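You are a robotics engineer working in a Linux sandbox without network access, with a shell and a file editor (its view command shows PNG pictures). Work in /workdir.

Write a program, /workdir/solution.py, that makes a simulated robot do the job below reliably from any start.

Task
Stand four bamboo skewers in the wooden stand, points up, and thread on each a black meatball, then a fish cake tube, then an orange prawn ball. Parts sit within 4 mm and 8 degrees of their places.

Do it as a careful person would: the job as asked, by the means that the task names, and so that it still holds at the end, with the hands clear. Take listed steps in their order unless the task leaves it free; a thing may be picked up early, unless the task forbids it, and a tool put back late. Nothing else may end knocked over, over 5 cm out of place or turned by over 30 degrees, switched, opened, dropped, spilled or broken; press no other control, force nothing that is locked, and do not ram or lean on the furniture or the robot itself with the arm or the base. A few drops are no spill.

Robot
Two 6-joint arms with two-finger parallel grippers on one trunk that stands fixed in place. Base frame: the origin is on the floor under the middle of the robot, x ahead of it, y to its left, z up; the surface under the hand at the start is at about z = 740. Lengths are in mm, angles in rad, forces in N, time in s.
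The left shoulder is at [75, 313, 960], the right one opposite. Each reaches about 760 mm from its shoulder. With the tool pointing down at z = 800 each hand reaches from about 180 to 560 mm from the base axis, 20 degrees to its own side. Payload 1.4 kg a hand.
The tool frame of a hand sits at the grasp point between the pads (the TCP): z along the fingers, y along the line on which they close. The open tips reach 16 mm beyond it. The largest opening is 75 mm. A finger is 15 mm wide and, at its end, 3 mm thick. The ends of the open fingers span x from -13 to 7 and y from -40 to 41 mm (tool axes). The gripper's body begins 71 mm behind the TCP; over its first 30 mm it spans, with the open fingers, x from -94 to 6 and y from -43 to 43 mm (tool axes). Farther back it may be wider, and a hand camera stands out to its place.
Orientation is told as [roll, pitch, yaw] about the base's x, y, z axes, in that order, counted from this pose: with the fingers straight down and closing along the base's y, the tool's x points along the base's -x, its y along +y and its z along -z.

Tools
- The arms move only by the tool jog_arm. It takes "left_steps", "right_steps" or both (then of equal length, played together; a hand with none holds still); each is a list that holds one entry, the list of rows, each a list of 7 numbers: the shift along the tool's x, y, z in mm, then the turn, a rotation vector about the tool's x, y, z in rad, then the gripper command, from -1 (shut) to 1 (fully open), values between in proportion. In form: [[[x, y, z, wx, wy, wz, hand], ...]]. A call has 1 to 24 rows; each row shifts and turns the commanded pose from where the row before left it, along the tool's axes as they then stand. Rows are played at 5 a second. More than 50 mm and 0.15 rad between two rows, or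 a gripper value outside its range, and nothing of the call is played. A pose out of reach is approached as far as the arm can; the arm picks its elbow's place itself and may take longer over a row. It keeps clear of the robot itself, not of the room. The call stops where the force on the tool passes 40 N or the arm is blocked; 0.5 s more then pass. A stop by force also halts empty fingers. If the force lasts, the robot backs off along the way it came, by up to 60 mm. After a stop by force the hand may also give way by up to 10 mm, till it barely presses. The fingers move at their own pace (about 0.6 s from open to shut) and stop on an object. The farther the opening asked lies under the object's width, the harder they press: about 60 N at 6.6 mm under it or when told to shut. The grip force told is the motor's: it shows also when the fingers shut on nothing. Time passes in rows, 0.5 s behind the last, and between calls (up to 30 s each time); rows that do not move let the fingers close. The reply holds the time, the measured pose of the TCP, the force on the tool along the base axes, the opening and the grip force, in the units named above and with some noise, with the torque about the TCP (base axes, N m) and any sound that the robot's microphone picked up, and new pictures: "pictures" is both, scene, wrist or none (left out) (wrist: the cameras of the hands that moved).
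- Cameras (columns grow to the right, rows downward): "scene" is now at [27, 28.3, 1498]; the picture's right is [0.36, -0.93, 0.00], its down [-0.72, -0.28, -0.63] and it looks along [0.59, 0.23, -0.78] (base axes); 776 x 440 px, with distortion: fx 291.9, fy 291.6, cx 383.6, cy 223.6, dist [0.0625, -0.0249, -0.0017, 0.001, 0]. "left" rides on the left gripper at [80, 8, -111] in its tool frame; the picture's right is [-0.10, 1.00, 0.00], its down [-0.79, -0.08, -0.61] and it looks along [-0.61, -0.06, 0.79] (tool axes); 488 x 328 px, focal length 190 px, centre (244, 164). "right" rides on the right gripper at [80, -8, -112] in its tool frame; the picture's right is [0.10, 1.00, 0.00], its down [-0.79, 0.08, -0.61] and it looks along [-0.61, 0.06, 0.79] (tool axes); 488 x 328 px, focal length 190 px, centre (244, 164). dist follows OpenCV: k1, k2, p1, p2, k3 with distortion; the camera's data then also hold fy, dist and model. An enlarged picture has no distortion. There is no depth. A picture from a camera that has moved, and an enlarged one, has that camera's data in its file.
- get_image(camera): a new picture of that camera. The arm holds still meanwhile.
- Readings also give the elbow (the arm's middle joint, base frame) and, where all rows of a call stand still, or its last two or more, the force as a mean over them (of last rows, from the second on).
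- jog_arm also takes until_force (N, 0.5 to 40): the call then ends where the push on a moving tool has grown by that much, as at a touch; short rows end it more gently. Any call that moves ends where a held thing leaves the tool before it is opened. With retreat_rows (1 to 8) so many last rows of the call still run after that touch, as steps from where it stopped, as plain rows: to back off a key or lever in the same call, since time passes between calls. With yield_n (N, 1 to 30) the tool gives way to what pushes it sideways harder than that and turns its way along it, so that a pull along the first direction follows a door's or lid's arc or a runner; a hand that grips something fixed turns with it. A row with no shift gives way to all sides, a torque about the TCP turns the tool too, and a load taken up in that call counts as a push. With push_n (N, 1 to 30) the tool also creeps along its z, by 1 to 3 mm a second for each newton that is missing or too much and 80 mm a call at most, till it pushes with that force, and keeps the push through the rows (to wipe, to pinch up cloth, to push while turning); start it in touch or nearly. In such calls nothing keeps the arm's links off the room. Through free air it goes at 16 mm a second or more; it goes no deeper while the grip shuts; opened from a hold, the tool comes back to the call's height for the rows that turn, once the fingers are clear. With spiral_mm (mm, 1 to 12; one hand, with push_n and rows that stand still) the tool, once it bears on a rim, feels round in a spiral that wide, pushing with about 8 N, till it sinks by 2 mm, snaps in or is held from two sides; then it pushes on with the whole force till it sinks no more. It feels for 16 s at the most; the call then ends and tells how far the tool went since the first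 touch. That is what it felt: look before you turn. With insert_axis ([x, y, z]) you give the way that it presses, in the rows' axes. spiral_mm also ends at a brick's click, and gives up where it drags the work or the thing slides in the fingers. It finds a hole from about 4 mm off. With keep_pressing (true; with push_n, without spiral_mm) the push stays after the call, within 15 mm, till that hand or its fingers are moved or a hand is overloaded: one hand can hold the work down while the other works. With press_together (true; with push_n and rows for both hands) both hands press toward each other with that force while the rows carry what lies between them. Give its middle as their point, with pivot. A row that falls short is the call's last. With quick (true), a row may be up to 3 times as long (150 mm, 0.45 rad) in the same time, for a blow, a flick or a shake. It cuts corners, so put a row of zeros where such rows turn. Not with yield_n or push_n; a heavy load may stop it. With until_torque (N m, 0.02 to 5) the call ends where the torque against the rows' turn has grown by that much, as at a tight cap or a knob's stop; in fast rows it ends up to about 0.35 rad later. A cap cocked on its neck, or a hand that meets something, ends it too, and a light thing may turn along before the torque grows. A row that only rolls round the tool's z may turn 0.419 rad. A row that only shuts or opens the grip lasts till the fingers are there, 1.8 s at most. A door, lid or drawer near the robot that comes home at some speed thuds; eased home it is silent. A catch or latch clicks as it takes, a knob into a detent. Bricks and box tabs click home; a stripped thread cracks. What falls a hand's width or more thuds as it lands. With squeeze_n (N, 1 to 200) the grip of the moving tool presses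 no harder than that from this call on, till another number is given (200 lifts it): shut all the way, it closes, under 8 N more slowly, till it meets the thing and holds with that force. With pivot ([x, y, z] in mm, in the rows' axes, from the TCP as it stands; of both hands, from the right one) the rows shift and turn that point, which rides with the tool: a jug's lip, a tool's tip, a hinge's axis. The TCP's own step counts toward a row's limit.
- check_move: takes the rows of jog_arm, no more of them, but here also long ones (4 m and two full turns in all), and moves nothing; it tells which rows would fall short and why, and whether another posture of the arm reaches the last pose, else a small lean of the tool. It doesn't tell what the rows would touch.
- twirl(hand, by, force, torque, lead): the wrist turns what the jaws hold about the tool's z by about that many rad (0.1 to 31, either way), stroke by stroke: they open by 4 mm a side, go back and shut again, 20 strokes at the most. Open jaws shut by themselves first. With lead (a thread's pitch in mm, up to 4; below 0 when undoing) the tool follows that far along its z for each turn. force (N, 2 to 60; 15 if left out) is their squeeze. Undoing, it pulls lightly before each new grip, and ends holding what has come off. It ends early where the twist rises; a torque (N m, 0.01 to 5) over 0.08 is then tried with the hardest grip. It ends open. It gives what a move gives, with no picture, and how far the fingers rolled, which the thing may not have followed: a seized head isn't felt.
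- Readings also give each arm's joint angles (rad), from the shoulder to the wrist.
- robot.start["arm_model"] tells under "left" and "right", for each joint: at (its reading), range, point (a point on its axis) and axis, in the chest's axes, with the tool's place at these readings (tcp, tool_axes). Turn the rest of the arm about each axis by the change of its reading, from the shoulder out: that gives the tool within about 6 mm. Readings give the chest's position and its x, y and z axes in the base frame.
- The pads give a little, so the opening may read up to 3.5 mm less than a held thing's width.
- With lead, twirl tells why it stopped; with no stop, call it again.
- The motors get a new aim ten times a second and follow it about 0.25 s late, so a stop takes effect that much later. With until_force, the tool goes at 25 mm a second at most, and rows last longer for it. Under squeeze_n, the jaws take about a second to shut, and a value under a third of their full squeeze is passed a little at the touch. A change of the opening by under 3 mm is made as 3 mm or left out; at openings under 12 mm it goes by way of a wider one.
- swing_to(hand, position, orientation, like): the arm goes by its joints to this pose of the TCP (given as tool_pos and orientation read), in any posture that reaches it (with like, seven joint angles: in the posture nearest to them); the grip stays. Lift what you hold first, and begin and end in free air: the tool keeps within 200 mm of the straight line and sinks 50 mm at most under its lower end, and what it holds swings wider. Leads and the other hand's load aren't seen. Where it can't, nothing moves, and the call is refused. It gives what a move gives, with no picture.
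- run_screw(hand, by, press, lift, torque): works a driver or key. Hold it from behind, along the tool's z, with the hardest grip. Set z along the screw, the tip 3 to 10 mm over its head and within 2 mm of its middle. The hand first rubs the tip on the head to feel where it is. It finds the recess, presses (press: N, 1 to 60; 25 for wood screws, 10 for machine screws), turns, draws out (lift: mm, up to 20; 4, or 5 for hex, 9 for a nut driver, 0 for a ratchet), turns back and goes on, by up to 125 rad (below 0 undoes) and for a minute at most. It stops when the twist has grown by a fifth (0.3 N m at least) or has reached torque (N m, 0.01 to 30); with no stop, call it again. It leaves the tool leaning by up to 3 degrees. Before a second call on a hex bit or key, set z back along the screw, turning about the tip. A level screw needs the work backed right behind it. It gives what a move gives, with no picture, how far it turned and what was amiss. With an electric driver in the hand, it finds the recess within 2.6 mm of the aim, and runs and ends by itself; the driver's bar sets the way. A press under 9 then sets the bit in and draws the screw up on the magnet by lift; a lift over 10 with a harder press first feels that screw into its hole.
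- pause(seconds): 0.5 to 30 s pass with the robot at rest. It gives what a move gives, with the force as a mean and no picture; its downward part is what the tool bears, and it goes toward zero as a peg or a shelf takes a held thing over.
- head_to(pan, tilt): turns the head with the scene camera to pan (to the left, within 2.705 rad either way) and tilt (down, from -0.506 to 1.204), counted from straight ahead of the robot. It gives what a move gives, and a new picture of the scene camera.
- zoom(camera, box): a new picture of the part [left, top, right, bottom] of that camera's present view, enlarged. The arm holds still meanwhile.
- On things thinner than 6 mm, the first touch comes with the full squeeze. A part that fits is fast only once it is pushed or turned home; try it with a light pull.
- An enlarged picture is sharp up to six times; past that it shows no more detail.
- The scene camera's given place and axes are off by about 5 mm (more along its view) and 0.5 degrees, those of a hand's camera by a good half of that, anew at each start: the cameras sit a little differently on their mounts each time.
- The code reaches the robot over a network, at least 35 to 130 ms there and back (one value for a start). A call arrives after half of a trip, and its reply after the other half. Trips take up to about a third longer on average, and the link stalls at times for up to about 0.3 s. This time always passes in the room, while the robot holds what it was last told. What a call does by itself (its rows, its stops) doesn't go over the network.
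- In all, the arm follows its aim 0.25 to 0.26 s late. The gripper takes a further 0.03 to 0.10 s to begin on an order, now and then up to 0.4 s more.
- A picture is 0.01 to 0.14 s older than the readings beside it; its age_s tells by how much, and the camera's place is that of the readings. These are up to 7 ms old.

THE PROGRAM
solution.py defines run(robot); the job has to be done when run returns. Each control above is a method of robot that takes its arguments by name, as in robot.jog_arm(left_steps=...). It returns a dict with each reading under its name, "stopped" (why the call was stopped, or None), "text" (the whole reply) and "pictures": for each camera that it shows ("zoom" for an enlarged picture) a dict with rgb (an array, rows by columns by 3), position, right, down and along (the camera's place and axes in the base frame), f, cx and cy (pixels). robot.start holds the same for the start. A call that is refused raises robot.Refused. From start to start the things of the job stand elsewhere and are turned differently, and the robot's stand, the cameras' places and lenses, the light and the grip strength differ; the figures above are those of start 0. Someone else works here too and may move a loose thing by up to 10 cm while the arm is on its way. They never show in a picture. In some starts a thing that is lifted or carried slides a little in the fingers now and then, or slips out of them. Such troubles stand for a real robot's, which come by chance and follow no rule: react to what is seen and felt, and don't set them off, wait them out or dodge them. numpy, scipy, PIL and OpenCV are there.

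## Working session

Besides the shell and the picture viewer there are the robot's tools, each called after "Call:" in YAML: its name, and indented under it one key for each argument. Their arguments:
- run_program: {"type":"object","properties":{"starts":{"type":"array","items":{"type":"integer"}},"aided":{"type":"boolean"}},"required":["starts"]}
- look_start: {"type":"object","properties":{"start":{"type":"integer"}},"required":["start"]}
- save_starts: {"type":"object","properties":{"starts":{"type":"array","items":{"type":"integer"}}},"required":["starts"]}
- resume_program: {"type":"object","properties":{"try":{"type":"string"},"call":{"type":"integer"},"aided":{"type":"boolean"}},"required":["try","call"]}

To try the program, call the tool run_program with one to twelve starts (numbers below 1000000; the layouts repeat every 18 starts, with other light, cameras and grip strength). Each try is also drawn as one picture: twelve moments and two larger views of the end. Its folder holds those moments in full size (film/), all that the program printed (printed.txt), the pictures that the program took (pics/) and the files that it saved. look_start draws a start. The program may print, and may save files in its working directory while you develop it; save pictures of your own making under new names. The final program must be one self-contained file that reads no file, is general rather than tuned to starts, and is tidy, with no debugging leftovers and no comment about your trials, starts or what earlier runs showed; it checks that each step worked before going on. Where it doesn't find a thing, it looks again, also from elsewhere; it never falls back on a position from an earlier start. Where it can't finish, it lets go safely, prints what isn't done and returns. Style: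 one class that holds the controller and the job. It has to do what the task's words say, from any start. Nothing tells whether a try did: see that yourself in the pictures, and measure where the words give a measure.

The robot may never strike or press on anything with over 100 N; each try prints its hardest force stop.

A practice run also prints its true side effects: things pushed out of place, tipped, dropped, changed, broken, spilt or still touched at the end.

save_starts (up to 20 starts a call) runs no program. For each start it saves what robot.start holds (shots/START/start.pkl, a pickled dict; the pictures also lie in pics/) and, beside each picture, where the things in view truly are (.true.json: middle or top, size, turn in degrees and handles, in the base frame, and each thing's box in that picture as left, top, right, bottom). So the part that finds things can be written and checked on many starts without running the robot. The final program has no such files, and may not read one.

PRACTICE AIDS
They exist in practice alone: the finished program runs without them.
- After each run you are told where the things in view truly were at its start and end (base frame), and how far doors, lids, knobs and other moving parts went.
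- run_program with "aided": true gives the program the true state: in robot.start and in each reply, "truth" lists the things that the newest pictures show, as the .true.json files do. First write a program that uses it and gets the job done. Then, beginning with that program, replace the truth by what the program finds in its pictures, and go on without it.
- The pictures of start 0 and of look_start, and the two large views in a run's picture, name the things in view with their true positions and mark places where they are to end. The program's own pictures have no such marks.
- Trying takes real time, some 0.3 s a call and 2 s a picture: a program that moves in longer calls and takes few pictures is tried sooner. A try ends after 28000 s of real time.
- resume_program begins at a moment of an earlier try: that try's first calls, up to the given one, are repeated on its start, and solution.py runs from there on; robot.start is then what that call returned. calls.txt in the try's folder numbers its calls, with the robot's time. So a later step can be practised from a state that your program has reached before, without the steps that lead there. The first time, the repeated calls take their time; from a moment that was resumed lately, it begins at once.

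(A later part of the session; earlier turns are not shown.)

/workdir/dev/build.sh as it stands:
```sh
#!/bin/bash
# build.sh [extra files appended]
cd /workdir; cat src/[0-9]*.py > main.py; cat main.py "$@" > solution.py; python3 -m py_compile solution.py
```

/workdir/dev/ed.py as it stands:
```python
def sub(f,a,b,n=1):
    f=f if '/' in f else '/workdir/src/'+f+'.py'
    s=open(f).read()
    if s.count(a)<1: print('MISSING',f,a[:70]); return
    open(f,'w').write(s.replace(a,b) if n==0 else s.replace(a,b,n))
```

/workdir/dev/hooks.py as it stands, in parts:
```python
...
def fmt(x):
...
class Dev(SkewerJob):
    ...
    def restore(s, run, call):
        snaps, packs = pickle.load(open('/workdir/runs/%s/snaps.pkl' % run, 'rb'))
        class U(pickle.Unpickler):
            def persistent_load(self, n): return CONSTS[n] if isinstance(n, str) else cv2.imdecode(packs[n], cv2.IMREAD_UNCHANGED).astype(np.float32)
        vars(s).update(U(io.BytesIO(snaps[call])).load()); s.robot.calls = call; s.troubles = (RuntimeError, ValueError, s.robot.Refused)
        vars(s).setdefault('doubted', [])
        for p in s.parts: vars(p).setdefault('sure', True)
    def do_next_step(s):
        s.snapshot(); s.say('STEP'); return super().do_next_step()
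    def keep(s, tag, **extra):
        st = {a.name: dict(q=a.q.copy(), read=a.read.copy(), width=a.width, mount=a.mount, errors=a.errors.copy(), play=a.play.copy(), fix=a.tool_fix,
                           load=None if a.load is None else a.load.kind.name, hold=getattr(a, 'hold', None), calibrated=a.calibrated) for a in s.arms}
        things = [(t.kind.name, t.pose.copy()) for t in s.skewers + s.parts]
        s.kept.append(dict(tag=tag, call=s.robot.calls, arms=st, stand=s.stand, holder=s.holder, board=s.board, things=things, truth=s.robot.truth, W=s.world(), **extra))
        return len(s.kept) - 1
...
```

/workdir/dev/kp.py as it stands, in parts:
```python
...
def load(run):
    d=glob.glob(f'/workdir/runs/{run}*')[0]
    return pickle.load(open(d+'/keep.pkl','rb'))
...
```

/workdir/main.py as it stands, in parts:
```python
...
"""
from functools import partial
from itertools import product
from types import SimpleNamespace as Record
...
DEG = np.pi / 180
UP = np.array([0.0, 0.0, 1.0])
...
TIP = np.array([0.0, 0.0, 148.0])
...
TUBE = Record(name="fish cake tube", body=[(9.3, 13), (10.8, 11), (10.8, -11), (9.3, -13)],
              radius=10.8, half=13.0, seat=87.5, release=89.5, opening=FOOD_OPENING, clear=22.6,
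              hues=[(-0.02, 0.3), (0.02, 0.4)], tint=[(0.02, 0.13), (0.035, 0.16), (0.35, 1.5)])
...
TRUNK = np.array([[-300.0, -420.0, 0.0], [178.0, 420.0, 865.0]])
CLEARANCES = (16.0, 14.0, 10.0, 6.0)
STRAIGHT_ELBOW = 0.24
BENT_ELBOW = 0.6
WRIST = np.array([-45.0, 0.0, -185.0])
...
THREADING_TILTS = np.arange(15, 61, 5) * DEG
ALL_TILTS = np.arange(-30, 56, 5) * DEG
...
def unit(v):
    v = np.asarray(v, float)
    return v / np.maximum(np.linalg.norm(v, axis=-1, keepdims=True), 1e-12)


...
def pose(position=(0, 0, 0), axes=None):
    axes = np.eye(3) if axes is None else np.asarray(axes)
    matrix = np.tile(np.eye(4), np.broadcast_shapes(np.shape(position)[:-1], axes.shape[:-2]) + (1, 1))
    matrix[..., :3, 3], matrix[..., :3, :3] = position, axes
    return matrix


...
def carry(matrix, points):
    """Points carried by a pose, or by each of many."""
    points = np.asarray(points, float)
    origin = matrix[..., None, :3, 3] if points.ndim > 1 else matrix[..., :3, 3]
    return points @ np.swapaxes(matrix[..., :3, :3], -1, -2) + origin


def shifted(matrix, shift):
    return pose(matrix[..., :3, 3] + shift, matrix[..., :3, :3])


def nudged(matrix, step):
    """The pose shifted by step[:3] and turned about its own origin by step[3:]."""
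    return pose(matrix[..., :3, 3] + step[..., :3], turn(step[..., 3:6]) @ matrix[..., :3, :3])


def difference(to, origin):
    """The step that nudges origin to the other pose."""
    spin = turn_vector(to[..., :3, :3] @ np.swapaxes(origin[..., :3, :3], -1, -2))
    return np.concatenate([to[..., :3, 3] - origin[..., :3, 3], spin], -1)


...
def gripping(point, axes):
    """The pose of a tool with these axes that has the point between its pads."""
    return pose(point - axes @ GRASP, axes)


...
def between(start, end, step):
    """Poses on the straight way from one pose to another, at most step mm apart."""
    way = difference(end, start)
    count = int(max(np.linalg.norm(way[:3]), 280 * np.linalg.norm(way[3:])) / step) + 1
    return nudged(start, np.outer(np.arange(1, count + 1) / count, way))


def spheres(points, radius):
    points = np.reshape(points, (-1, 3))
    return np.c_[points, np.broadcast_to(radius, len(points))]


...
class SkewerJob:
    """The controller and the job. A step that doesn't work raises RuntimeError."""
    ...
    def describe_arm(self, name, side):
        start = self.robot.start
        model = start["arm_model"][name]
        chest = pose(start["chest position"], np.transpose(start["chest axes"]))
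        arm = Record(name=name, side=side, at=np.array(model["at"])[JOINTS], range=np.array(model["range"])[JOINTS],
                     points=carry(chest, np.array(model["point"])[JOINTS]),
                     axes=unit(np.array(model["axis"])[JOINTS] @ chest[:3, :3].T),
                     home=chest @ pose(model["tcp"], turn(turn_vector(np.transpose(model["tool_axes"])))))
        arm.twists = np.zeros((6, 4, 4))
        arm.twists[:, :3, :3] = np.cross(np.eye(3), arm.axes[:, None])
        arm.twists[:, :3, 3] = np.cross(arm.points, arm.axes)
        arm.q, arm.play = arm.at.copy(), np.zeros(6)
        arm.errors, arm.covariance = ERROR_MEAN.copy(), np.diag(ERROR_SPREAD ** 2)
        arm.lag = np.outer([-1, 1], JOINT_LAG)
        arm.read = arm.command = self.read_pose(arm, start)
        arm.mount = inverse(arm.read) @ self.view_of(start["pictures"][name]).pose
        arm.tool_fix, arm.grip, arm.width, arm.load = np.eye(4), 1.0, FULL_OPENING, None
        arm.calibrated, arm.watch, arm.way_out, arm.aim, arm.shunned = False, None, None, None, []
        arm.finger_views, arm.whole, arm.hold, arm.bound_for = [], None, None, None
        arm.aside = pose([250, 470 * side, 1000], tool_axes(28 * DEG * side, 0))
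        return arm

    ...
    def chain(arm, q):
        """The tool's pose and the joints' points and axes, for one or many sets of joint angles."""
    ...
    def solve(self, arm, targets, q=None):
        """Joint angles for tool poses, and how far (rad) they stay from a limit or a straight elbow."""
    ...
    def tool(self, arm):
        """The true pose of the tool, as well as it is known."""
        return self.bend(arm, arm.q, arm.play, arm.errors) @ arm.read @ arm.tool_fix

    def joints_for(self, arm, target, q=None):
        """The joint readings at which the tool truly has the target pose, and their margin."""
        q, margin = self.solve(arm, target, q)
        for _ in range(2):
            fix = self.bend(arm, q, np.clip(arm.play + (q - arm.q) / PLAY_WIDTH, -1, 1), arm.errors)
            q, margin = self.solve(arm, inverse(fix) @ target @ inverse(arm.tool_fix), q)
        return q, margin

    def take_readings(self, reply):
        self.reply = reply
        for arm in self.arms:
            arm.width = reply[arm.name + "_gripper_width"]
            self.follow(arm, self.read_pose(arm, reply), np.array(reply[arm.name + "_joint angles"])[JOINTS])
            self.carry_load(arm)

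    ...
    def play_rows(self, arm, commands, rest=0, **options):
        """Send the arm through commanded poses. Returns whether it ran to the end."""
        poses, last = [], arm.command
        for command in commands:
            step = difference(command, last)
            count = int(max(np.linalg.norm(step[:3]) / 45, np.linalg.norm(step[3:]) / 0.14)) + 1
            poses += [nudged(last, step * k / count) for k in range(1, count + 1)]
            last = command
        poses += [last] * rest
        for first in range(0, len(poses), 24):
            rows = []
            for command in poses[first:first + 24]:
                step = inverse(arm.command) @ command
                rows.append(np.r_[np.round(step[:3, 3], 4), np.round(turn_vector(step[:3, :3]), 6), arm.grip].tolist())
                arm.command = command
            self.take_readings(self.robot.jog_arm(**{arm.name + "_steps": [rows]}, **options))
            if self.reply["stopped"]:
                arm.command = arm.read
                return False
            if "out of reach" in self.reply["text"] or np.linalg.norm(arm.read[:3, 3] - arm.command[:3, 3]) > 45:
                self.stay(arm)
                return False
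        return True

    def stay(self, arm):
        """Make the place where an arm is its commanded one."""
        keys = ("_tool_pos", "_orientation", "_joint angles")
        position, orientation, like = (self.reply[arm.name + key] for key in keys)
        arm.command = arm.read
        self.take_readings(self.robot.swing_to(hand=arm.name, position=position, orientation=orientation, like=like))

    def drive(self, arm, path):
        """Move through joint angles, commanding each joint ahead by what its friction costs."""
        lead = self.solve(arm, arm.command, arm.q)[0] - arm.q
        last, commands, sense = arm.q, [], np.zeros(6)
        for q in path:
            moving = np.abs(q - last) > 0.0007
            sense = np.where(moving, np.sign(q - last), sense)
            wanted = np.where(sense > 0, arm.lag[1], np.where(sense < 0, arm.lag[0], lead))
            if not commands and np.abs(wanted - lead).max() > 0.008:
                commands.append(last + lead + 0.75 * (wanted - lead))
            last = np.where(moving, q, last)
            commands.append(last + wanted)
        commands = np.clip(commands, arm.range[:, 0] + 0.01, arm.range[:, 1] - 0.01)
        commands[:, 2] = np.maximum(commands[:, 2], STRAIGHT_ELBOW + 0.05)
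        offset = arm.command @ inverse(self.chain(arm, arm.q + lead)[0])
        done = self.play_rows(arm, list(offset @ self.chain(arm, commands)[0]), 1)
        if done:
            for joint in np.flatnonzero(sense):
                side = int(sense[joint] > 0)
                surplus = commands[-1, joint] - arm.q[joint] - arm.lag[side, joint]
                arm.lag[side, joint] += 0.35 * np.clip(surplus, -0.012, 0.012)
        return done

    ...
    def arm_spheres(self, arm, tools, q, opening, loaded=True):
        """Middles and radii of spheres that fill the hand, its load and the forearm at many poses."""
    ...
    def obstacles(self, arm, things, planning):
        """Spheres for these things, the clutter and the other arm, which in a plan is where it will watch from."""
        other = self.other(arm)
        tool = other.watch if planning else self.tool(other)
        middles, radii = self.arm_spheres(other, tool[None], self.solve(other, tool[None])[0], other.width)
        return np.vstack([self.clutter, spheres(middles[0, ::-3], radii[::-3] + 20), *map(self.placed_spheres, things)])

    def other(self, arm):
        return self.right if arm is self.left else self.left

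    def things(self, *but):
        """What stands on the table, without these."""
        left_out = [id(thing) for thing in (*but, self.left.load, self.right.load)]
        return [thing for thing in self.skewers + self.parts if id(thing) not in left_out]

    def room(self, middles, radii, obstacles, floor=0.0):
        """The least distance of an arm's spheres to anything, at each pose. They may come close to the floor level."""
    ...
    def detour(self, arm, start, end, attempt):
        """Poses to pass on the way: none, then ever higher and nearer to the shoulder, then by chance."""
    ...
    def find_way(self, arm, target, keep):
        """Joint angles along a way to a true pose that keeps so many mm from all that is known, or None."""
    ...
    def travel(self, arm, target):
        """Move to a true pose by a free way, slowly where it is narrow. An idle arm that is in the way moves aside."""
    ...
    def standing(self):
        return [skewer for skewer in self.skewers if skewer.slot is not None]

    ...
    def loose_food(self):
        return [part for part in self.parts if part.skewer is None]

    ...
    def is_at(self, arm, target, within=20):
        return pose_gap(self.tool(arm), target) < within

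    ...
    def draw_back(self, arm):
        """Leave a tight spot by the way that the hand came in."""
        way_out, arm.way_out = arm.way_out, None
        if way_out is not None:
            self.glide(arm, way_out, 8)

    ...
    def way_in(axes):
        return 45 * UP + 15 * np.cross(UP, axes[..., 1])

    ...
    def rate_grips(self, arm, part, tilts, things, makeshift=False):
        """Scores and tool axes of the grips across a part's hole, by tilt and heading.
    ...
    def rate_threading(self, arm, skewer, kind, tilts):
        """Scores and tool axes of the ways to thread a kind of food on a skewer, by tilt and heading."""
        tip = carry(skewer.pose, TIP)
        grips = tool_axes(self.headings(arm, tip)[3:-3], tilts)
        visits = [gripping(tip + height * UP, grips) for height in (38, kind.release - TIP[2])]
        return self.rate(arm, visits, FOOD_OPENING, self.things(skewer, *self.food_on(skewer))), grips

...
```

```bash
cd /workdir && cat src/25_plan.py src/50_ready.py
```

```text
    # ------------------------------------------------------------------ finding a free way

    @staticmethod
    def hand_spheres(arm, opening):
        """Spheres that fill the fingers, the palm, the motor and the camera, in the tool frame."""
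        rows = []
        for z in np.arange(14.3, -62, -4.5):
            front, back, thick = (np.interp(-z, -FINGER[:, 0], FINGER[:, k]) for k in (1, 2, 3))
            xs = np.linspace(front + thick / 2, back - thick / 2, int((back - front) / max(4.5, thick / 2)) + 1)
            rows += [[x, side * (opening + thick) / 2, z, thick / 2] for x in xs for side in (-1, 1)]
            rows += [[front + 4, side * (opening / 2 + thick - 4), z, 4] for side in (-1, 1) if thick > 10]
        lens = carry(inverse(arm.tool_fix) @ arm.mount, [0, 0, -11])
        return np.vstack([rows, spheres(np.mgrid[-82:-4:6j, -32:32:5j, -78:-77].T, 16),
                          spheres(spaced(np.array([-45, 0, -90]), [-45, 0, -190], 20), 33),
                          spheres([-80, 0, -100], 18), spheres(spaced(np.array([-20, 0, -121]), lens, 7), 6),
                          spheres(lens, 16)])

    @staticmethod
    def thing_spheres(thing):
        """Spheres that fill a skewer or a piece of food, in its own frame."""
        if thing.kind is SKEWER:
            heights = np.arange(2, TIP[2], 4.0)
            return spheres(np.outer(heights, UP), np.where(heights < PADDLE[1, 2], 5.0, 2.3))
        if thing.kind is TUBE:
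            return spheres(np.outer([-5.0, 0.0, 5.0], UP), TUBE.radius + 1)
        return spheres(np.zeros(3), thing.kind.radius)

    def placed_spheres(self, thing):
        own = self.thing_spheres(thing)
        return spheres(carry(thing.pose, own[:, :3]), own[:, 3])

    def arm_spheres(self, arm, tools, q, opening, loaded=True):
        """Middles and radii of spheres that fill the hand, its load and the forearm at many poses."""
        hand = self.hand_spheres(arm, opening)
        if loaded and arm.load is not None:
            load = self.thing_spheres(arm.load)
            hand = np.vstack([hand, spheres(carry(arm.hold, load[:, :3]), load[:, 3])])
        joints = self.chain(arm, q)[1]
        links = [joints[:, a] + (joints[:, a + 1] - joints[:, a]) * share
                 for a, count in ((2, 10), (3, 3), (4, 2)) for share in np.arange(count) / count]
        middles = np.concatenate([carry(tools, hand[:, :3]), np.stack(links, 1)], 1)
        return middles, np.r_[hand[:, 3], np.full(len(links), 46.0)]

    def obstacles(self, arm, things, planning):
        """Spheres for these things, the clutter and the other arm, which in a plan is where it will watch from."""
        other = self.other(arm)
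        tool = other.watch if planning else self.tool(other)
        middles, radii = self.arm_spheres(other, tool[None], self.solve(other, tool[None])[0], other.width)
        return np.vstack([self.clutter, spheres(middles[0, ::-3], radii[::-3] + 20), *map(self.placed_spheres, things)])

    def other(self, arm):
        return self.right if arm is self.left else self.left

    def things(self, *but):
        """What stands on the table, without these."""
        left_out = [id(thing) for thing in (*but, self.left.load, self.right.load)]
        return [thing for thing in self.skewers + self.parts if id(thing) not in left_out]

    def room(self, middles, radii, obstacles, floor=0.0):
        """The least distance of an arm's spheres to anything, at each pose. They may come close to the floor level."""
        gaps = np.minimum(middles[..., 2] - TABLE_Z + 7 * (floor >= TABLE_Z), box_distance(TRUNK, middles))
        if self.stand is not None:
            for box, place in ((STAND, self.stand), (HOLDER, self.holder), (BOARD, self.board), (CARD, self.board)):
                gaps = np.minimum(gaps, box_distance(box, carry(inverse(place), middles)) + 7 * (floor >= box[1, 2]))
        gaps = (gaps - radii).min(1)
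        for index, points in enumerate(middles):
            bounds = np.array([points.min(0), points.max(0)])
            near = obstacles[box_distance(bounds, obstacles[:, :3]) - obstacles[:, 3] < 80]
            gaps[index] = (cdist(points, near[:, :3]) - radii[:, None] - near[:, 3]).min(initial=gaps[index])
        return gaps

    def detour(self, arm, start, end, attempt):
        """Poses to pass on the way: none, then ever higher and nearer to the shoulder, then by chance."""
        if attempt == 0:
            return []
        chance = attempt >= 12
        height = min(start[2, 3], end[2, 3]) + (self.random.uniform(40, 280) if chance else 25 * attempt)
        passes = []
        for end_pose in (start, end):
            out = (end_pose[:3, 3] - arm.points[0]) * [1, 1, 0]
            rise = max(height - end_pose[2, 3], 0)
            back = np.clip(np.linalg.norm(out) - 480, 0, 0.5 * rise) * unit(out)
            if chance:
                back = self.random.normal(0, 0.3 * rise + 5, 3) * [1, 1, 0] + self.random.uniform() * back
            passes.append(shifted(end_pose, rise * UP - back))
        if chance and attempt % 2:
            halfway = nudged(passes[0], difference(passes[1], passes[0]) / 2)
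            passes.insert(1, shifted(halfway, self.random.normal(0, [70, 70, 25])))
        return passes

    def find_way(self, arm, target, keep):
        """Joint angles along a way to a true pose that keeps so many mm from all that is known, or None."""
        start, obstacles = self.tool(arm), self.obstacles(arm, self.things(), planning=False)
        for attempt in range(60):
            stops = [start, *self.detour(arm, start, target, attempt), target]
            for step in (28.0, 7.0):
                legs = [between(a, b, step) for a, b in zip(stops, stops[1:]) if np.abs(a - b).max() > 1e-6]
                path = np.concatenate([start[None]] + legs)
                q, margin = self.joints_for(arm, path)
                in_reach = margin[-1] >= 0 and margin[1:].min() >= min(0.02, margin[0], margin[-1]) - 0.005
                bent = q[:, 2].min() >= min(BENT_ELBOW, q[0, 2], q[-1, 2]) - 0.02
                if not in_reach or not bent or np.abs(np.diff(q[:, [0, 4, 5]], axis=0)).max() > 0.02 * step:
                    break
                room = self.room(*self.arm_spheres(arm, path, q, arm.width), obstacles)
                near_ends = room[[0, -1]] - 1 + keep / 80 * cdist(path[:, :3, 3], path[[0, -1], :3, 3])
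                if np.any(room < np.minimum(keep, near_ends.min(1))):
                    break
            else:
                rows = np.cumsum(1 / np.clip(room / 9, 1, 4)).astype(int)
                return q[np.r_[False, np.diff(rows[:-1]) > 0, True]]
        return None

    def travel(self, arm, target):
        """Move to a true pose by a free way, slowly where it is narrow. An idle arm that is in the way moves aside."""
        if self.is_at(arm, target, 2):
            return
        arm.aim, other = target, self.other(arm)
        for keep in CLEARANCES:
            way = self.find_way(arm, target, keep)
            if way is not None:
                self.move(arm, way)
                return
            if arm is self.busy and not self.is_at(other, other.aside):
                self.travel(other, other.aside)
        raise RuntimeError(f"the {arm.name} arm finds no free way to {np.round(target[:3, 3])}")

    def rate(self, arm, visits, opening, things, floor=0.0):
        """How good each of many choices is in reach and room, or 0 where it can't be done.

        visits is a list of tool poses that a choice needs, each an array over the choices.
        """
        choices, visits = visits[0].shape[:-2], np.reshape(visits, (len(visits), -1, 4, 4))
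        score = np.zeros(visits.shape[1])
        able = np.flatnonzero(np.all(np.linalg.norm(carry(visits, WRIST) - arm.points[1], axis=-1) < WRIST_REACH, 0))
        if len(able):
            q, margin = self.joints_for(arm, visits[:, able].reshape(-1, 4, 4))
            margin = margin.reshape(len(visits), -1).min(0)
            good = margin > 0.03
            q, able, margin = q.reshape(len(visits), -1, 6)[:, good], able[good], margin[good]
        if len(able):
            hand = self.arm_spheres(arm, visits[:, able].reshape(-1, 4, 4), q.reshape(-1, 6), opening, loaded=False)
            room = self.room(*hand, self.obstacles(arm, things, planning=True), floor).reshape(len(visits), -1).min(0)
            out = visits[0, able, :3, 3] - arm.points[0]
            handy = np.minimum(550 / np.linalg.norm(out, axis=1), 1)
            handy *= np.minimum(1 + 45 * DEG + arm.side * bearing(out), 1)
            ease = np.minimum(2.5 * margin, 0.5) + 0.1 * (np.sin(q[0, :, 4]) + np.cos(q[0, :, 5]) - 1)
            score[able] = (np.minimum(room / 10, 1) + ease) * handy * (room > 2.5)
        for shunned in arm.shunned:
            score[pose_gap(visits, shunned).min(0) < 35] *= 0.6
        return score.reshape(choices)

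    def slots(self):
        return [self.stand @ pose([0, y, STAND_FLOOR]) for y in STAND_SLOTS]

    def free_slots(self):
        """Numbers and poses of the stand's slots that have no skewer."""
        taken = [skewer.slot for skewer in self.standing()]
        return [(index, slot) for index, slot in enumerate(self.slots()) if index not in taken]

    def free_holder_slots(self):
        """The same for the holder, whose slots have no number."""
        slots = [self.holder @ pose([0, y, HOLDER_FLOOR]) for y in HOLDER_SLOTS]
        return [(None, slot) for slot in slots
                if all(np.linalg.norm(slot[:3, 3] - thing.pose[:3, 3]) > 10 for thing in self.things())]

    def standing(self):
        return [skewer for skewer in self.skewers if skewer.slot is not None]

    def food_on(self, skewer):
        return [part for part in self.parts if part.skewer is skewer]

    def loose_food(self):
        return [part for part in self.parts if part.skewer is None]

    def measure_skewer(self, skewer, views, slot):
        """Find how a skewer leans in a slot, and move its food along. Returns whether the views show it."""
        before, skewer.pose = skewer.pose, slot
        place, share = self.fit_thing(skewer, views, LEAN_SPREAD, LEAN_PIVOT)
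        skewer.pose = place if share > 0.45 else before
        for part in self.food_on(skewer):
            part.pose = skewer.pose @ pose(part.kind.seat * UP)
        return share > 0.45

    def is_seated(self, part, views):
        """Whether the views show a part in its seat on its skewer."""
        part.pose = part.skewer.pose @ pose(part.kind.seat * UP)
        part.pose, share = self.fit_thing(part, views, np.diag([1.5, 1.5, 1.2, 0, 0, 0]))
        return bool(share > 0.4) and any(self.has_tint(view, part) for view in views)

    def find_skewers(self, close_view):
        """Add the skewers that stand in the stand, with their food, and those in the holder."""
        view = close_view(carry(self.stand, 835 * UP), 160)
        for skewer in self.standing():
            self.find_threaded_food(skewer, view)
        for index, slot in self.free_slots():
            skewer = Record(kind=SKEWER, pose=slot, slot=index)
            self.find_threaded_food(skewer, view)
            if self.measure_skewer(skewer, [view], slot) or self.food_on(skewer):
                self.skewers.append(skewer)
        if len(self.skewers) < COUNT:
            view = close_view(carry(self.holder, 835 * UP), 160)
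            for index, slot in self.free_holder_slots():
                skewer = Record(kind=SKEWER, pose=slot, slot=index)
                if len(self.skewers) < COUNT and self.measure_skewer(skewer, [view], slot):
                    self.skewers.append(skewer)

    def find_threaded_food(self, skewer, view):
        for kind in self.missing_food()[::-1]:
            part = Record(kind=kind, skewer=skewer, views=[], sure=True)
            if all(other.kind is not kind for other in self.food_on(skewer)) and self.is_seated(part, [view]):
                self.parts.append(part)

    def survey(self):
        """Move the arms aside and find anew all but what they hold; what is missing, with their cameras too."""
        self.park()
        self.find_fixtures()
        loads = [arm.load for arm in self.arms if arm.load is not None]
        self.skewers = [thing for thing in loads if thing.kind is SKEWER]
        self.parts = [thing for thing in loads if thing.kind is not SKEWER]
        for arm in self.arms:
            arm.watch = self.facing_stand(-55 * DEG * arm.side, 45 * DEG, 265, 985)
        wide = self.scene_view(carry(self.board, [-50, 0, BOARD_Z]), 600)
        self.find_clutter(wide)
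        self.find_skewers(self.scene_view)
        self.find_food(wide, self.scene_view)
        for go_to, arm in product((self.watch, self.overlook), self.arms):
            if (self.missing_food() or len(self.skewers) < COUNT) and arm.calibrated and arm.load is None:
                go_to(arm)
                self.find_skewers(partial(self.look_closely, arm))
                self.find_food(arm.whole, partial(self.look_closely, arm))
        self.parts = [part for part in self.parts if part.sure or part.kind in self.missing_food()]

    # ------------------------------------------------------------------ getting ready

    def facing_stand(self, heading, tilt, distance, height):
        return pose(carry(self.stand, height * UP) - distance * turn(UP * heading)[:, 0], tool_axes(heading, tilt))

    def is_at(self, arm, target, within=20):
        return pose_gap(self.tool(arm), target) < within

    def park(self):
        for arm in (self.busy, self.other(self.busy)):
            if not self.is_at(arm, arm.aside):
                self.travel(arm, arm.aside)

    def watch(self, arm):
        """Bring an arm to where its camera sees the stand from the side."""
        if self.is_at(arm, arm.watch):
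            return
        self.travel(arm, arm.watch)
        self.set_opening(arm, FULL_OPENING)
        if not self.look(arm):
            raise RuntimeError(f"the {arm.name} camera doesn't find the stand where it was")

    def overlook(self, arm):
        """Bring an arm to somewhere over its half of the table, and look."""
        place = self.random.normal(carry(self.board, [-250, 210 * arm.side, 970]), [10, 30, 10])
        self.travel(arm, pose(place, TOOL_DOWN))
        self.look(arm)

    def calibrate(self, arm):
        """Learn an arm's errors, and where its fingers are, from several views of the stand."""
        self.park()
        self.busy = arm
        self.set_opening(arm, FULL_OPENING)
        ahead, matches = bearing(self.stand[:3, 3] - arm.points[0]), 0
        for swing, tilt, distance, height in self.random.normal(CALIBRATION_POSES, (3, 2, 5, 0)):
            over_skewers = 70 * bool(self.standing())
            target = self.facing_stand(ahead + swing * arm.side * DEG, tilt * DEG, distance, height + over_skewers)
            if self.rate(arm, [target], FULL_OPENING, self.things()) > 0:
                self.travel(arm, shifted(target, max(960 - height, 0) * UP * (matches == 0)))
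                matches += self.look(arm)
                between_pads = project(with_pose(arm.whole, arm.mount), np.zeros(3))
                arm.finger_views.append(self.enlarge(arm.name, arm.whole, between_pads, 80))
        tool_fix = self.find_fingertips(arm, arm.finger_views) if matches >= 3 else None
        if tool_fix is None:
            raise RuntimeError(f"the {arm.name} hand couldn't be located in its pictures")
        arm.tool_fix, arm.calibrated, arm.finger_views = tool_fix, True, []
```

```bash
cd /workdir && cat > solution.py <<'E'
def run(robot):
    print(" | ".join(l for l in robot.start["text"].splitlines() if not l.startswith(("left_", "chest", "head"))))
E
python3 - <<'E'
import pickle,numpy as np
np.set_printoptions(precision=3,suppress=True,linewidth=200)
s=pickle.load(open('/workdir/shots/0/start.pkl','rb'))
m=s['arm_model']['right']
for k in m: print(k, np.array(m[k]))
E
```

```text
at [0.771 0.297 0.    1.48  1.36  1.577 0.766]
range [[-2.583  3.019]
 [-1.536  2.059]
 [ 0.     0.   ]
 [ 0.035  3.054]
 [-1.536  1.536]
 [ 0.035  3.107]
 [-2.059  2.059]]
point [[  60.  -300.   -40.9]
 [  74.3 -286.     0. ]
 [  74.3 -286.     0. ]
 [ 129.7 -232.3  252.5]
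 [ 310.6  -56.7  261. ]
 [ 339.2  -28.9  187.2]
 [ 311.1  -56.5  151.7]]
axis [[ 0.     0.     1.   ]
 [-0.697  0.717  0.   ]
 [ 0.     0.     0.   ]
 [-0.697  0.717  0.   ]
 [-0.697  0.717  0.   ]
 [-0.717 -0.697 -0.004]
 [ 0.007 -0.001 -1.   ]]
slides [False False False False False False False]
tcp [268.1 -56.9  20.4]
tool_axes [[-1.    -0.005 -0.007]
 [-0.005  1.    -0.002]
 [ 0.007 -0.001 -1.   ]]
```

Call:
resume_program:
  try: "048_start100"
  call: 69

```text
start 100: the program ran to its end; ended at 93 s after 0 calls; force stops 0; side effects: none; picture: runs/049_start100/film.png
truly, at the start (base frame, mm): bamboo skewer middle [662.0, -120.0, 834.0], turned -90.0 degrees; pierced meatball middle [369.0, 306.0, 752.0], turned -48.0 degrees; fish cake tube middle [639.0, 79.0, 763.0], turned -84.0 degrees; pierced prawn ball middle [398.0, -34.0, 762.0], turned 3.0 degrees; bamboo skewer middle [662.0, -160.0, 834.0], turned -90.0 degrees; pierced meatball middle [461.0, 340.0, 762.0], turned -148.0 degrees; fish cake tube middle [568.0, 313.0, 763.0], turned 143.0 degrees; pierced prawn ball middle [399.0, 61.0, 762.0], turned 22.0 degrees; pierced meatball middle [342.0, 155.0, 753.0], turned 58.0 degrees; fish cake tube middle [682.0, 77.0, 763.0], turned 1.0 degrees; pierced prawn ball middle [364.0, -163.0, 752.0], turned -132.0 degrees; pierced meatball middle [493.0, 208.0, 762.0], turned 75.0 degrees; fish cake tube middle [676.0, 374.0, 763.0], turned 132.0 degrees; pierced prawn ball middle [439.0, -169.0, 762.0], turned -25.0 degrees; skewer stand middle [477.0, 60.0, 769.0], turned -90.0 degrees; white work board middle [552.0, 60.0, 763.0], turned -90.0 degrees
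truly, at the end (base frame, mm): bamboo skewer middle [662.0, -120.0, 834.0], turned -90.0 degrees; pierced meatball middle [369.0, 306.0, 752.0], turned -48.0 degrees; fish cake tube middle [639.0, 79.0, 763.0], turned -84.0 degrees; pierced prawn ball middle [398.0, -34.0, 762.0], turned 3.0 degrees; bamboo skewer middle [662.0, -160.0, 834.0], turned -90.0 degrees; pierced meatball middle [461.0, 340.0, 762.0], turned -148.0 degrees; fish cake tube middle [568.0, 313.0, 763.0], turned 143.0 degrees; pierced prawn ball middle [399.0, 61.0, 762.0], turned 22.0 degrees; bamboo skewer middle [662.0, -200.0, 834.0], turned -90.0 degrees; pierced meatball middle [342.0, 155.0, 753.0], turned 58.0 degrees; fish cake tube middle [682.0, 77.0, 763.0], turned 1.0 degrees; pierced prawn ball middle [364.0, -163.0, 752.0], turned -132.0 degrees; bamboo skewer middle [662.0, -240.0, 834.0], turned -90.0 degrees; pierced meatball middle [493.0, 208.0, 762.0], turned 75.0 degrees; fish cake tube middle [676.0, 374.0, 763.0], turned 132.0 degrees; pierced prawn ball middle [439.0, -169.0, 762.0], turned -25.0 degrees
clock: 93.5 | right_tool_pos: [315.4, 162.3, 843.8] | right_orientation: [-0.072, 0.414, 2.75] | right_wrist_force: [-3.9, -15.8, 0.6] | right_wrist_torque: [0.07, 0.14, 0.02] | right_gripper_width: 38.8 | right_finger_force: 0.1 | right_joint angles: [1.271, 1.143, 0.0, 0.737, 1.222, 1.99, -1.503] | right_elbow: [136.9, -51.1, 1069.0] | right hand out of reach, approached as far as the arm can: row 9 (row 9: the arm would meet the other arm; short by 7.0 mm and 0.0 rad) | right joints allow a turn about the tool's z of: [0.0, -0.524]
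```

```bash
cd /workdir && dev/build.sh dev/hooks.py && cat dev/reload.py; cat dev/fake.py | head -30; grep -l "fell short" runs/0[2-4]*/log.txt; grep -n "def between" -A8 src/10_geom.py; grep -n "def pose_gap" -A6 src/10_geom.py; grep -n "def tool_axes" -A10 src/10_geom.py; grep -h "no free way" runs/0[34]*/printed.txt | sort | uniq -c
```

```text
import sys; sys.path.insert(0,'/workdir/dev')
from kp import *
def redo(run,K,n,verbose=True):
    k=K[n];j,thing,views=job_at(k,int(run.split('start')[1]));arm=next(a for a in j.arms if a.load is thing)
    try: j.measure_load(arm,views)
    except RuntimeError as e: return None
    name='bamboo' if thing.kind is SKEWER else thing.kind.name
    def err(place):
        p=carry(place,TIP/2 if thing.kind is SKEWER else np.zeros(3))
        q,t=min([(carry(k['W'],t['centre']),t) for t in k['truth'] if name in t['name'] and 'centre' in t],key=lambda c:np.linalg.norm(c[0]-p))
        return np.linalg.norm(p-q),np.arccos(abs(place[2,2]))/DEG,min(t['tilt'],180-t['tilt'])
    return np.array(err(k['place'])),np.array(err(thing.pose)),k['share'],np.linalg.norm(thing.pose[:3,3]-k['place'][:3,3]),angle_between(thing.pose[:3,2],k['place'][:3,2])/DEG
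if __name__=='__main__':
  for d in sorted(sum([glob.glob(f'/workdir/runs/{r}*') for r in sys.argv[1:]],[])):
    run=d.split('/')[-1];K=load(run);cnt=0
    for n,k in enumerate(K):
        if k['tag']=='fit' and k['held'] and k['share']<0.76 and not (K[n-1]['call']==k['call'] and K[n-1].get('held')):
            r=redo(run,K,n);cnt+=1
            if r is None or r[3]>1 or r[4]>4: print(run,n,k['kind'],r)
    print(run,cnt)
exec(open('/workdir/dev/kp.py').read())
class Fake:
    """serves zooms from stored scene pictures"""
    def __init__(s,start,pics): s.start=pickle.load(open(f'/workdir/shots/{start}/start.pkl','rb')); s.pics=pics; s.n=0
    def head_to(s,**k): return {'pictures':{'scene':s.pics[0]}}
    def zoom(s,camera,box):
        s.n+=1
        w=s.pics[0];k=776/(box[2]-box[0]);H=int(round((box[3]-box[1])*k));f=w['f']*k;cx=(w['cx']-box[0])*k;cy=(w['cy']-box[1])*k
        out=np.zeros((H,776,3),np.uint8);X,Y=np.meshgrid((np.arange(776)+.5-cx)/f,(np.arange(H)+.5-cy)/f)
        for p in sorted(s.pics,key=lambda p:p['f']):
            u=(X*p['f']+p['cx']-.5).astype(np.float32);v=(Y*p['f']+p['cy']-.5).astype(np.float32);im=np.array(p['rgb'])
            ok=(u>=0)&(v>=0)&(u<im.shape[1]-1)&(v<im.shape[0]-1);out[ok]=cv2.remap(im,u,v,cv2.INTER_CUBIC)[ok]
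        return {'pictures':{'zoom':{**w,'rgb':out,'f':f,'cx':cx,'cy':cy}}}
def parked(j):
    for a in j.arms:
        T=pose([250,470*a.side,1000],tool_axes(28*a.side*DEG,0));a.q=j.solve(a,T)[0];a.read=T
runs/034_start61/log.txt
85:def between(start, end, step):
86-    """Poses on the straight way from one pose to another, at most step mm apart."""
87-    way = difference(end, start)
88-    count = int(max(np.linalg.norm(way[:3]), 280 * np.linalg.norm(way[3:])) / step) + 1
89-    return nudged(start, np.outer(np.arange(1, count + 1) / count, way))
90-
91-
92-def spheres(points, radius):
93-    points = np.reshape(points, (-1, 3))
55:def pose_gap(a, b):
56-    """How far poses are apart, with a turn counted by the way that it takes the wrist."""
57-    shape = np.broadcast_shapes(a.shape, b.shape)
58-    step = difference(*(np.broadcast_to(matrix, shape).reshape(-1, 4, 4) for matrix in (a, b)))
59-    return np.linalg.norm(step * [1, 1, 1, 200, 200, 200], axis=-1).reshape(shape[:-2])
60-
61-
66:def tool_axes(heading, tilt):
67-    """Axes of a tool that leans from straight down by tilt, towards heading; of arrays, by tilt and then heading."""
68-    lean = turn(np.multiply.outer(tilt, [0, -1, 0])) @ TOOL_DOWN
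69-    return turn(np.multiply.outer(heading, UP)) @ (lean[:, None] if np.ndim(tilt) else lean)
70-
71-
72-def gripping(point, axes):
73-    """The pose of a tool with these axes that has the point between its pads."""
74-    return pose(point - axes @ GRASP, axes)
75-
76-
     22 Looking again, as the left arm finds no free way to [ 250.  470. 1000.].
      1 Looking again, as the left arm finds no free way to [440. 367. 816.].
     21 Looking again, as the right arm finds no free way to [ 250. -470. 1000.].
      1 Looking again, as the right arm finds no free way to [ 475. -114.  956.].
      1 Looking again, as the right arm finds no free way to [341. -22. 802.].
      2 While finishing: the left arm finds no free way to [ 250.  470. 1000.].
      4 While finishing: the right arm finds no free way to [ 250. -470. 1000.].
```

```bash
cd /workdir && grep -l "no free way" runs/0[34]*/printed.txt; cat dev/kp.py | head -50; cat > dev/state.py <<'E'
import sys,pickle,glob,io,numpy as np
exec(open('/workdir/main.py').read()); exec(open('/workdir/dev/hooks.py').read().split('def run(robot)')[0])
class R:
    class Refused(Exception): pass
    calls=0; truth=[]
def state(run,call=None):
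    j=Dev.__new__(Dev); j.robot=R(); j.reply={'clock':0}; j.logf=io.StringIO(); j.kept=[]; j.W=None
    snaps=pickle.load(open('/workdir/runs/%s/snaps.pkl'%run,'rb'))[0]
    call=max(c for c in snaps if call is None or c<=call); j.restore(run,call); j.call=call
    return j
def put(j,arm,q):
    arm.q=np.array(q,float); arm.read=j.chain(arm,arm.q)[0]
E
python3 - <<'E'
exec(open('/workdir/dev/state.py').read())
j=state('048_start100'); print(j.call)
K=pickle.load(open('/workdir/runs/048_start100/keep.pkl','rb'))
put(j,j.left,K[-1]['arms']['left']['q']); j.left.width=75
put(j,j.right,[1.271,1.143,0.737,1.222,1.99,-1.503]); j.right.width=39
a=j.right
print(fmt(j.tool(a)),fmt(j.tool(j.left)))
m,r=j.arm_spheres(a,j.tool(a)[None],a.q[None],a.width); m2,r2=j.arm_spheres(j.left,j.tool(j.left)[None],j.left.q[None],75)
g=cdist(m[0],m2[0])-r[:,None]-r2; i,k=np.unravel_index(g.argmin(),g.shape); print('gap',g.min(),m[0,i],r[i],m2[0,k],r2[k])
print('room',j.room(m,r,j.obstacles(a,j.things(),False)))
put(j,j.left,j.solve(j.left,j.left.aside)[0])
path=between(j.tool(a),a.aside,28); q,margin=j.joints_for(a,path); print(np.c_[q,margin][::3])
E
```

```text
runs/031_start47/printed.txt
runs/032_start52/printed.txt
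runs/033_start58/printed.txt
runs/033_start59/printed.txt
runs/034_start61/printed.txt
runs/048_start100/printed.txt
runs/048_start94/printed.txt
import sys; sys.path.insert(0,'/workdir'); sys.path.insert(0,'/workdir/dev')
from main import *
import pickle,time,glob
from vis import tile
np.set_printoptions(precision=2,suppress=True,linewidth=220)
KIND={k.name:k for k in FOOD+(SKEWER,)}
def load(run):
    d=glob.glob(f'/workdir/runs/{run}*')[0]
    return pickle.load(open(d+'/keep.pkl','rb'))
def V(v):
    v=Record(**v);v.rgb=cv2.imdecode(v.packed,cv2.IMREAD_UNCHANGED).astype(np.float32);return v
def job_at(k,start=16):
    class R: Refused=KeyboardInterrupt
    R.start=pickle.load(open(f'/workdir/shots/{start%18}/start.pkl','rb'))
    j=SkewerJob(R())
    things=[Record(kind=KIND[n],pose=p,skewer=None,slot=None,views=[]) for n,p in k['things']]
    j.skewers=[t for t in things if t.kind is SKEWER];j.parts=[t for t in things if t.kind is not SKEWER]
    thing=None
    if 'index' in k:
        thing=next((t for t,i in zip(things,k['index']) if i),None) or Record(kind=KIND[k['kind']],pose=k['before'],skewer=None,views=[])
    for a in j.arms:
        s=k['arms'][a.name];a.q=s['q'];a.read=s['read'];a.errors=s['errors'];a.play=s['play'];a.mount=s['mount'];a.tool_fix=s['fix'];a.width=s['width'];a.calibrated=s['calibrated'];a.hold=s['hold']
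        if a.name in k.get('held',[]): a.load=thing
    j.stand,j.holder,j.board=k['stand'],k['holder'],k['board']
    return j,thing,[V(v) for v in k.get('views',[])]
def overlay(j,v,thing,place,im=None,col=(255,0,255)):
    im=np.ascontiguousarray(np.clip((v.rgb/255.)**0.7*255,0,255).astype(np.uint8)) if im is None else im
    for p in project(v,j.outline(v,thing,place)[0]): cv2.circle(im,tuple(np.int32((p-.5)*16)),14,col,-1,cv2.LINE_AA,4)
    return im
def show(K,ns,cols=3,marks=True):
    ims=[]
    for n in ns:
        k=K[n];j,thing,views=job_at(k)
        for v in views:
            im=np.ascontiguousarray(np.clip((v.rgb/255.)**0.7*255,0,255).astype(np.uint8))
            if thing is not None and marks: im=overlay(j,v,thing,k['place'],im)
            if v.pose[2,1]>0: im=np.ascontiguousarray(im[::-1,::-1])
            im=cv2.resize(im,(488,328),interpolation=cv2.INTER_AREA)
            cv2.putText(im,'%d %.2f'%(n,k.get('share',0)),(5,18),0,0.6,(255,255,0),1)
            ims.append(im)
    ims+=[np.zeros_like(ims[0])]*(-len(ims)%cols)
    cv2.imwrite('/tmp/m.png',np.vstack([np.hstack(ims[i:i+cols]) for i in range(0,len(ims),cols)])[...,::-1])
if __name__=='__main__' and sys.argv[0].endswith('kp.py'):
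    show(load(sys.argv[1]),[int(a) for a in sys.argv[2:] if a.isdigit()],marks='raw' not in sys.argv)
def snap(run,call,start=None):
    """the job as it was at a STEP"""
    import io
    d=glob.glob(f'/workdir/runs/{run}*')[0]
    snaps,packs=pickle.load(open(d+'/snaps.pkl','rb'))
    C=dict(SKEWER=SKEWER,MEATBALL=MEATBALL,TUBE=TUBE,PRAWN=PRAWN)
63
P[328.2 142.4 836.6] z[ 0.38 -0.16 -0.91] P[325.2 279.  984.6] z[ 0.41 -0.57 -0.71]
gap 19.017901284117514 [223.63 229.37 980.05] 46.0 [ 274.14  272.48 1010.18] 7.904545454545455
room [-0.98]
[[ 1.26  0.96  1.07  1.05  1.99 -1.62  0.41]
 [ 1.23  0.59  1.66  0.74  1.98 -1.97  0.09]
 [ 1.15  0.28  2.06  0.58  1.93 -2.37 -0.31]
 [ 1.01 -0.03  2.33  0.53  1.85 -2.81 -0.75]
 [ 0.76 -0.3   2.48  0.61  1.73  2.94 -0.88]
 [ 0.4  -0.46  2.49  0.77  1.57  2.3  -0.24]
 [ 0.01 -0.45  2.39  0.93  1.46  1.63  0.43]
 [-0.29 -0.32  2.23  1.07  1.43  1.03  0.47]
 [-0.48 -0.18  2.04  1.18  1.47  0.54  0.35]
 [-0.61 -0.05  1.86  1.27  1.53  0.11  0.27]
 [-0.71  0.06  1.68  1.33  1.59 -0.28  0.2 ]]
```

```bash
cd /workdir && grep -n -B14 "RAISE" runs/048_start94/log.txt | grep -v "fit#\|look#" | cut -c1-200 | head -30; cat > dev/armgap.py <<'E'
exec(open('/workdir/dev/state.py').read())
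j=state('048_start101'); out=[]
for d in sorted(sum([glob.glob(f'/workdir/runs/{r}*') for r in sys.argv[1:]],[])):
    K=pickle.load(open(d+'/keep.pkl','rb')); best=[]
    for k in K:
        if k['tag']!='look': continue
        S=[]
        for a in j.arms:
            s=k['arms'][a.name]; a.q,a.read,a.errors,a.play,a.mount,a.tool_fix,a.width=s['q'],s['read'],s['errors'],s['play'],s['mount'],s['fix'],s['width']; a.load=None
            S.append(j.arm_spheres(a,j.tool(a)[None],a.q[None],a.width))
        best.append((cdist(S[0][0][0],S[1][0][0])-S[0][1][:,None]-S[1][1]).min())
    print(d[-12:],np.sort(best)[[0,1,2,5,10,20,40]].round())
E
python3 dev/armgap.py 048_start94 048_start10[1-4] 041 040
```

```text
974- 708.8 c555    settle right [-1.   0.   7.5] [583.12  55.61 764.94] [2.00,1.00,2.00]
975- 710.3 c556     drive right 1 dq [  0   9   0  -8 -20   0] err [  2.8  -3.3  -2.7 -12.4   2.5   3.4] [2.46 3.29 4.33] F [-9.3, -6.9, 1.3] w 39.4 0.1 
976- 711.6 c557     drive right 1 dq [ 0  0  0 23  8  0] err [ 0.7  0.7 -1.8 -2.5  1.1  0.5] [0.62 0.68 0.48] F [-0.6, -1.5, 1.4] w 39.4 0.0 
977- 712.6 c558     drive right 1 dq [0 3 0 0 0 0] err [-0.5 -2.   1.8  1.3  0.4  0. ] [-0.13 -0.51  0.4 ] F [3.5, 1.3, 1.4] w 39.4 0.1 
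978- 712.6 c558     = True
979- 713.7 c559    opening right 23.0 () -> 23.4 0.1 
980- 714.5 c560    opening right 21.3 () -> 20.7 2.2 
981- 714.5 c560   glide right P[573.5  39.  814.8] z[ 0.3   0.49 -0.82] 8
982- 716.8 c561    drive right 6 dq [ -16 -138   95   43   -2  -13] err [  0.8  11.1 -15.   22.8   0.4   1.8] [-2.61 -0.99 -3.64] F [7.8, 6.0, -1.3] w 20.7 3.3 
983- 716.8 c561  STEP
984- 716.8 c561  thread right skewer[ 478.9 -110.5  761.8]
985- 716.8 c561   travel right P[ 474.8 -114.2  955.7] z[ 0.46  0.34 -0.82]
986: 716.8 c561    RAISE the right arm finds no free way to [ 475. -114.  956.]
/040_start82 [ 37.  73.  78.  87. 138. 167. 211.]
/040_start83 [ 75.  76.  80.  88. 126. 169. 206.]
/040_start84 [ 75.  77.  77.  82. 125. 151. 185.]
/040_start85 [ 37.  53.  80.  86.  99. 153. 202.]
/040_start86 [ 94.  96.  99. 104. 125. 139. 186.]
/040_start87 [ 67.  83.  88.  95. 115. 143. 194.]
/041_start88 [ 52.  65.  74.  87. 112. 144. 177.]
/041_start89 [ 65.  72.  72.  88. 106. 147. 186.]
/041_start90 [ 33.  52.  92.  93. 113. 139. 188.]
/041_start91 [ 63.  63.  63.  68. 107. 155. 197.]
/041_start92 [ 65.  69.  74.  81. 118. 159. 212.]
/041_start93 [ 54.  56.  77.  85. 120. 161. 196.]
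048_start101 [ 69.  76.  78.  81. 121. 172. 201.]
048_start102 [ 73.  73.  77.  78. 121. 150. 190.]
048_start103 [ 37.  45.  67.  73.  82. 150. 192.]
048_start104 [ 33.  67.  67. 122. 134. 150. 197.]
/048_start94 [ 99. 103. 105. 110. 129. 160. 208.]
```

```bash
cd /workdir && cp main.py /tmp/main_old.py && python3 - <<'E'
import sys; sys.path.insert(0,'dev')
from ed import sub
s=open('src/25_plan.py').read()
a=s.index('    def detour('); b=s.index('    def find_way(')
s=s[:a]+'''    def detour(self, arm, start, end, attempt):
        """Poses to pass on the way: none out of line, then ever higher and nearer to the shoulder, then by chance.

        Where the shorter turn would run the wrist into its limit, the middle pose is that of the joints' middle.
        """
        chance = attempt >= 12
        height = min(start[2, 3], end[2, 3]) + (self.random.uniform(40, 280) if chance else 25 * attempt)
        passes = []
        for end_pose in (start, end):
            out = (end_pose[:3, 3] - arm.points[0]) * [1, 1, 0]
            rise = max(height - end_pose[2, 3], 0)
            back = np.clip(np.linalg.norm(out) - 480, 0, 0.5 * rise) * unit(out)
            if chance:
                back = self.random.normal(0, 0.3 * rise + 5, 3) * [1, 1, 0] + self.random.uniform() * back
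            passes.append(shifted(end_pose, rise * UP - back))
        halfway = nudged(passes[0], difference(passes[1], passes[0]) / 2)
        by_joints = self.chain(arm, self.solve(arm, passes)[0].mean(0))[0]
        if np.linalg.norm(difference(by_joints, halfway)[3:]) > 90 * DEG or (chance and attempt % 4 < 2):
            halfway = by_joints
        if chance and attempt % 2:
            halfway = shifted(halfway, self.random.normal(0, [70, 70, 25]))
        return [passes[0], halfway, passes[1]]

'''+s[b:]
open('src/25_plan.py','w').write(s)
sub('25_plan','''        return np.vstack([self.clutter, spheres(middles[0, ::-3], radii[::-3] + 20), *map(self.placed_spheres, things)])''',
'''        around = spheres(middles[0, ::-3], radii[::-3] + ARMS_APART)
        return np.vstack([self.clutter, around, *map(self.placed_spheres, things)])''')
sub('01_const','CLEARANCES = (16.0, 14.0, 10.0, 6.0)\n','CLEARANCES = (16.0, 14.0, 10.0, 6.0)\nARMS_APART = 35.0\n')
sub('20_arm','''        """Make the place where an arm is its commanded one."""''','''        """Make the place where an arm is its commanded one. While the robot refuses that, the arm is adrift."""''')
sub('20_arm','''        arm.command = arm.read
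        self.take_readings(self.robot.swing_to(hand=arm.name, position=position, orientation=orientation, like=like))
''','''        arm.command, arm.adrift = arm.read, True
        with suppress(self.robot.Refused):
            reply = self.robot.swing_to(hand=arm.name, position=position, orientation=orientation, like=like)
            self.take_readings(reply)
            arm.adrift = False
''')
sub('20_arm','''        lead = self.solve(arm, arm.command, arm.q)[0] - arm.q
''','''        if arm.adrift:
            self.stay(arm)
        lead = self.solve(arm, arm.command, arm.q)[0] - arm.q
''')
sub('20_arm','''        arm.finger_views, arm.whole, arm.hold, arm.bound_for = [], None, None, None
''','''        arm.finger_views, arm.whole, arm.hold, arm.bound_for, arm.adrift = [], None, None, None, False
''')
sub('00_head','from functools import partial\n','from contextlib import suppress\nfrom functools import partial\n')
sub('70_job','''        for arm in self.arms:
            self.draw_back(arm)
            if arm.load''','''        for arm in self.arms:
            if arm.adrift:
                self.travel(self.other(arm), self.other(arm).aside)
            self.draw_back(arm)
            if arm.load''')
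sub('/workdir/dev/hooks.py',"        vars(s).setdefault('doubted', [])\n","        vars(s).setdefault('doubted', [])\n        for a in s.arms: vars(a).setdefault('adrift', False)\n")
E
dev/build.sh dev/hooks.py
cat > dev/ways.py <<'E'
import sys,time
src=open('/workdir/dev/state.py').read().replace('/workdir/main.py',sys.argv[1]); exec(src)
rng=np.random.default_rng(1); tot=bad=0; T=0; cats={}
for run,call in (('048_start100',63),('048_start101',300),('048_start94',561),('048_start104',500),('048_start103',200)):
    j=state(run,call); j.say=lambda *a:None
    for a in j.arms: a.load=None; a.shunned=[]
    for arm in j.arms:
        o=j.other(arm); put(j,o,j.joints_for(o,o.aside)[0]); o.width=75; arm.width=39
        P=[]
        for part in j.loose_food():
            for ms in (False,True):
                sc,g=SkewerJob.rate_grips(j,arm,part,ALL_TILTS,j.things(part),ms); g=g.reshape(-1,3,3); ok=np.flatnonzero(sc.ravel()>0)
                P+=[gripping(part.pose[:3,3]+1.5*UP+j.way_in(g[k]),g[k]) for k in rng.permutation(ok)[:3]]
        Q=[arm.aside,arm.watch]
        for sk in j.standing()[:4]:
            sc,g=j.rate_threading(arm,sk,TUBE,THREADING_TILTS); g=g.reshape(-1,3,3); ok=np.flatnonzero(sc.ravel()>0)
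            Q+=[gripping(carry(sk.pose,TIP)+38*UP,g[k]) for k in rng.permutation(ok)[:1]]
        for n in range(int(sys.argv[2])):
            a=P[rng.integers(len(P))]; kind=n%3
            b=arm.aside if kind==0 else Q[rng.integers(len(Q))] if kind==1 else P[rng.integers(len(P))]
            if kind and rng.random()<0.5: a,b=b,a
            put(j,arm,j.joints_for(arm,a)[0]); t=time.time()
            if j.is_at(arm,b,2): continue
            for keep in CLEARANCES:
                w=j.find_way(arm,b,keep)
                if w is not None: break
            T+=time.time()-t; tot+=1
            if w is None: bad+=1; print(run,arm.name,kind,fmt(a),fmt(b),np.round(j.joints_for(arm,np.array([a,b]))[0],2).tolist(),flush=True)
print(tot,bad,T)
E
(timeout 560 python3 dev/ways.py /tmp/main_old.py 30 > /tmp/w_old.txt 2>&1 &) ; timeout 560 python3 dev/ways.py /workdir/main.py 30 > /tmp/w_new.txt 2>&1; sleep 20; cut -c1-250 /tmp/w_old.txt | tail -25; echo; cut -c1-250 /tmp/w_new.txt | tail -25
```

```text
048_start100 right 2 P[356.2 143.9 806.3] z[-0.2   0.16 -0.97] P[ 353.2 -144.2  803.6] z[ 0.36 -0.61 -0.71] [[1.01, 1.26, 0.48, 1.3, 1.3, -1.52], [0.77, 0.52, 1.97, 0.81, 2.33, 1.85]]
300 1 25.20777440071106

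300 0 22.855558156967163
```

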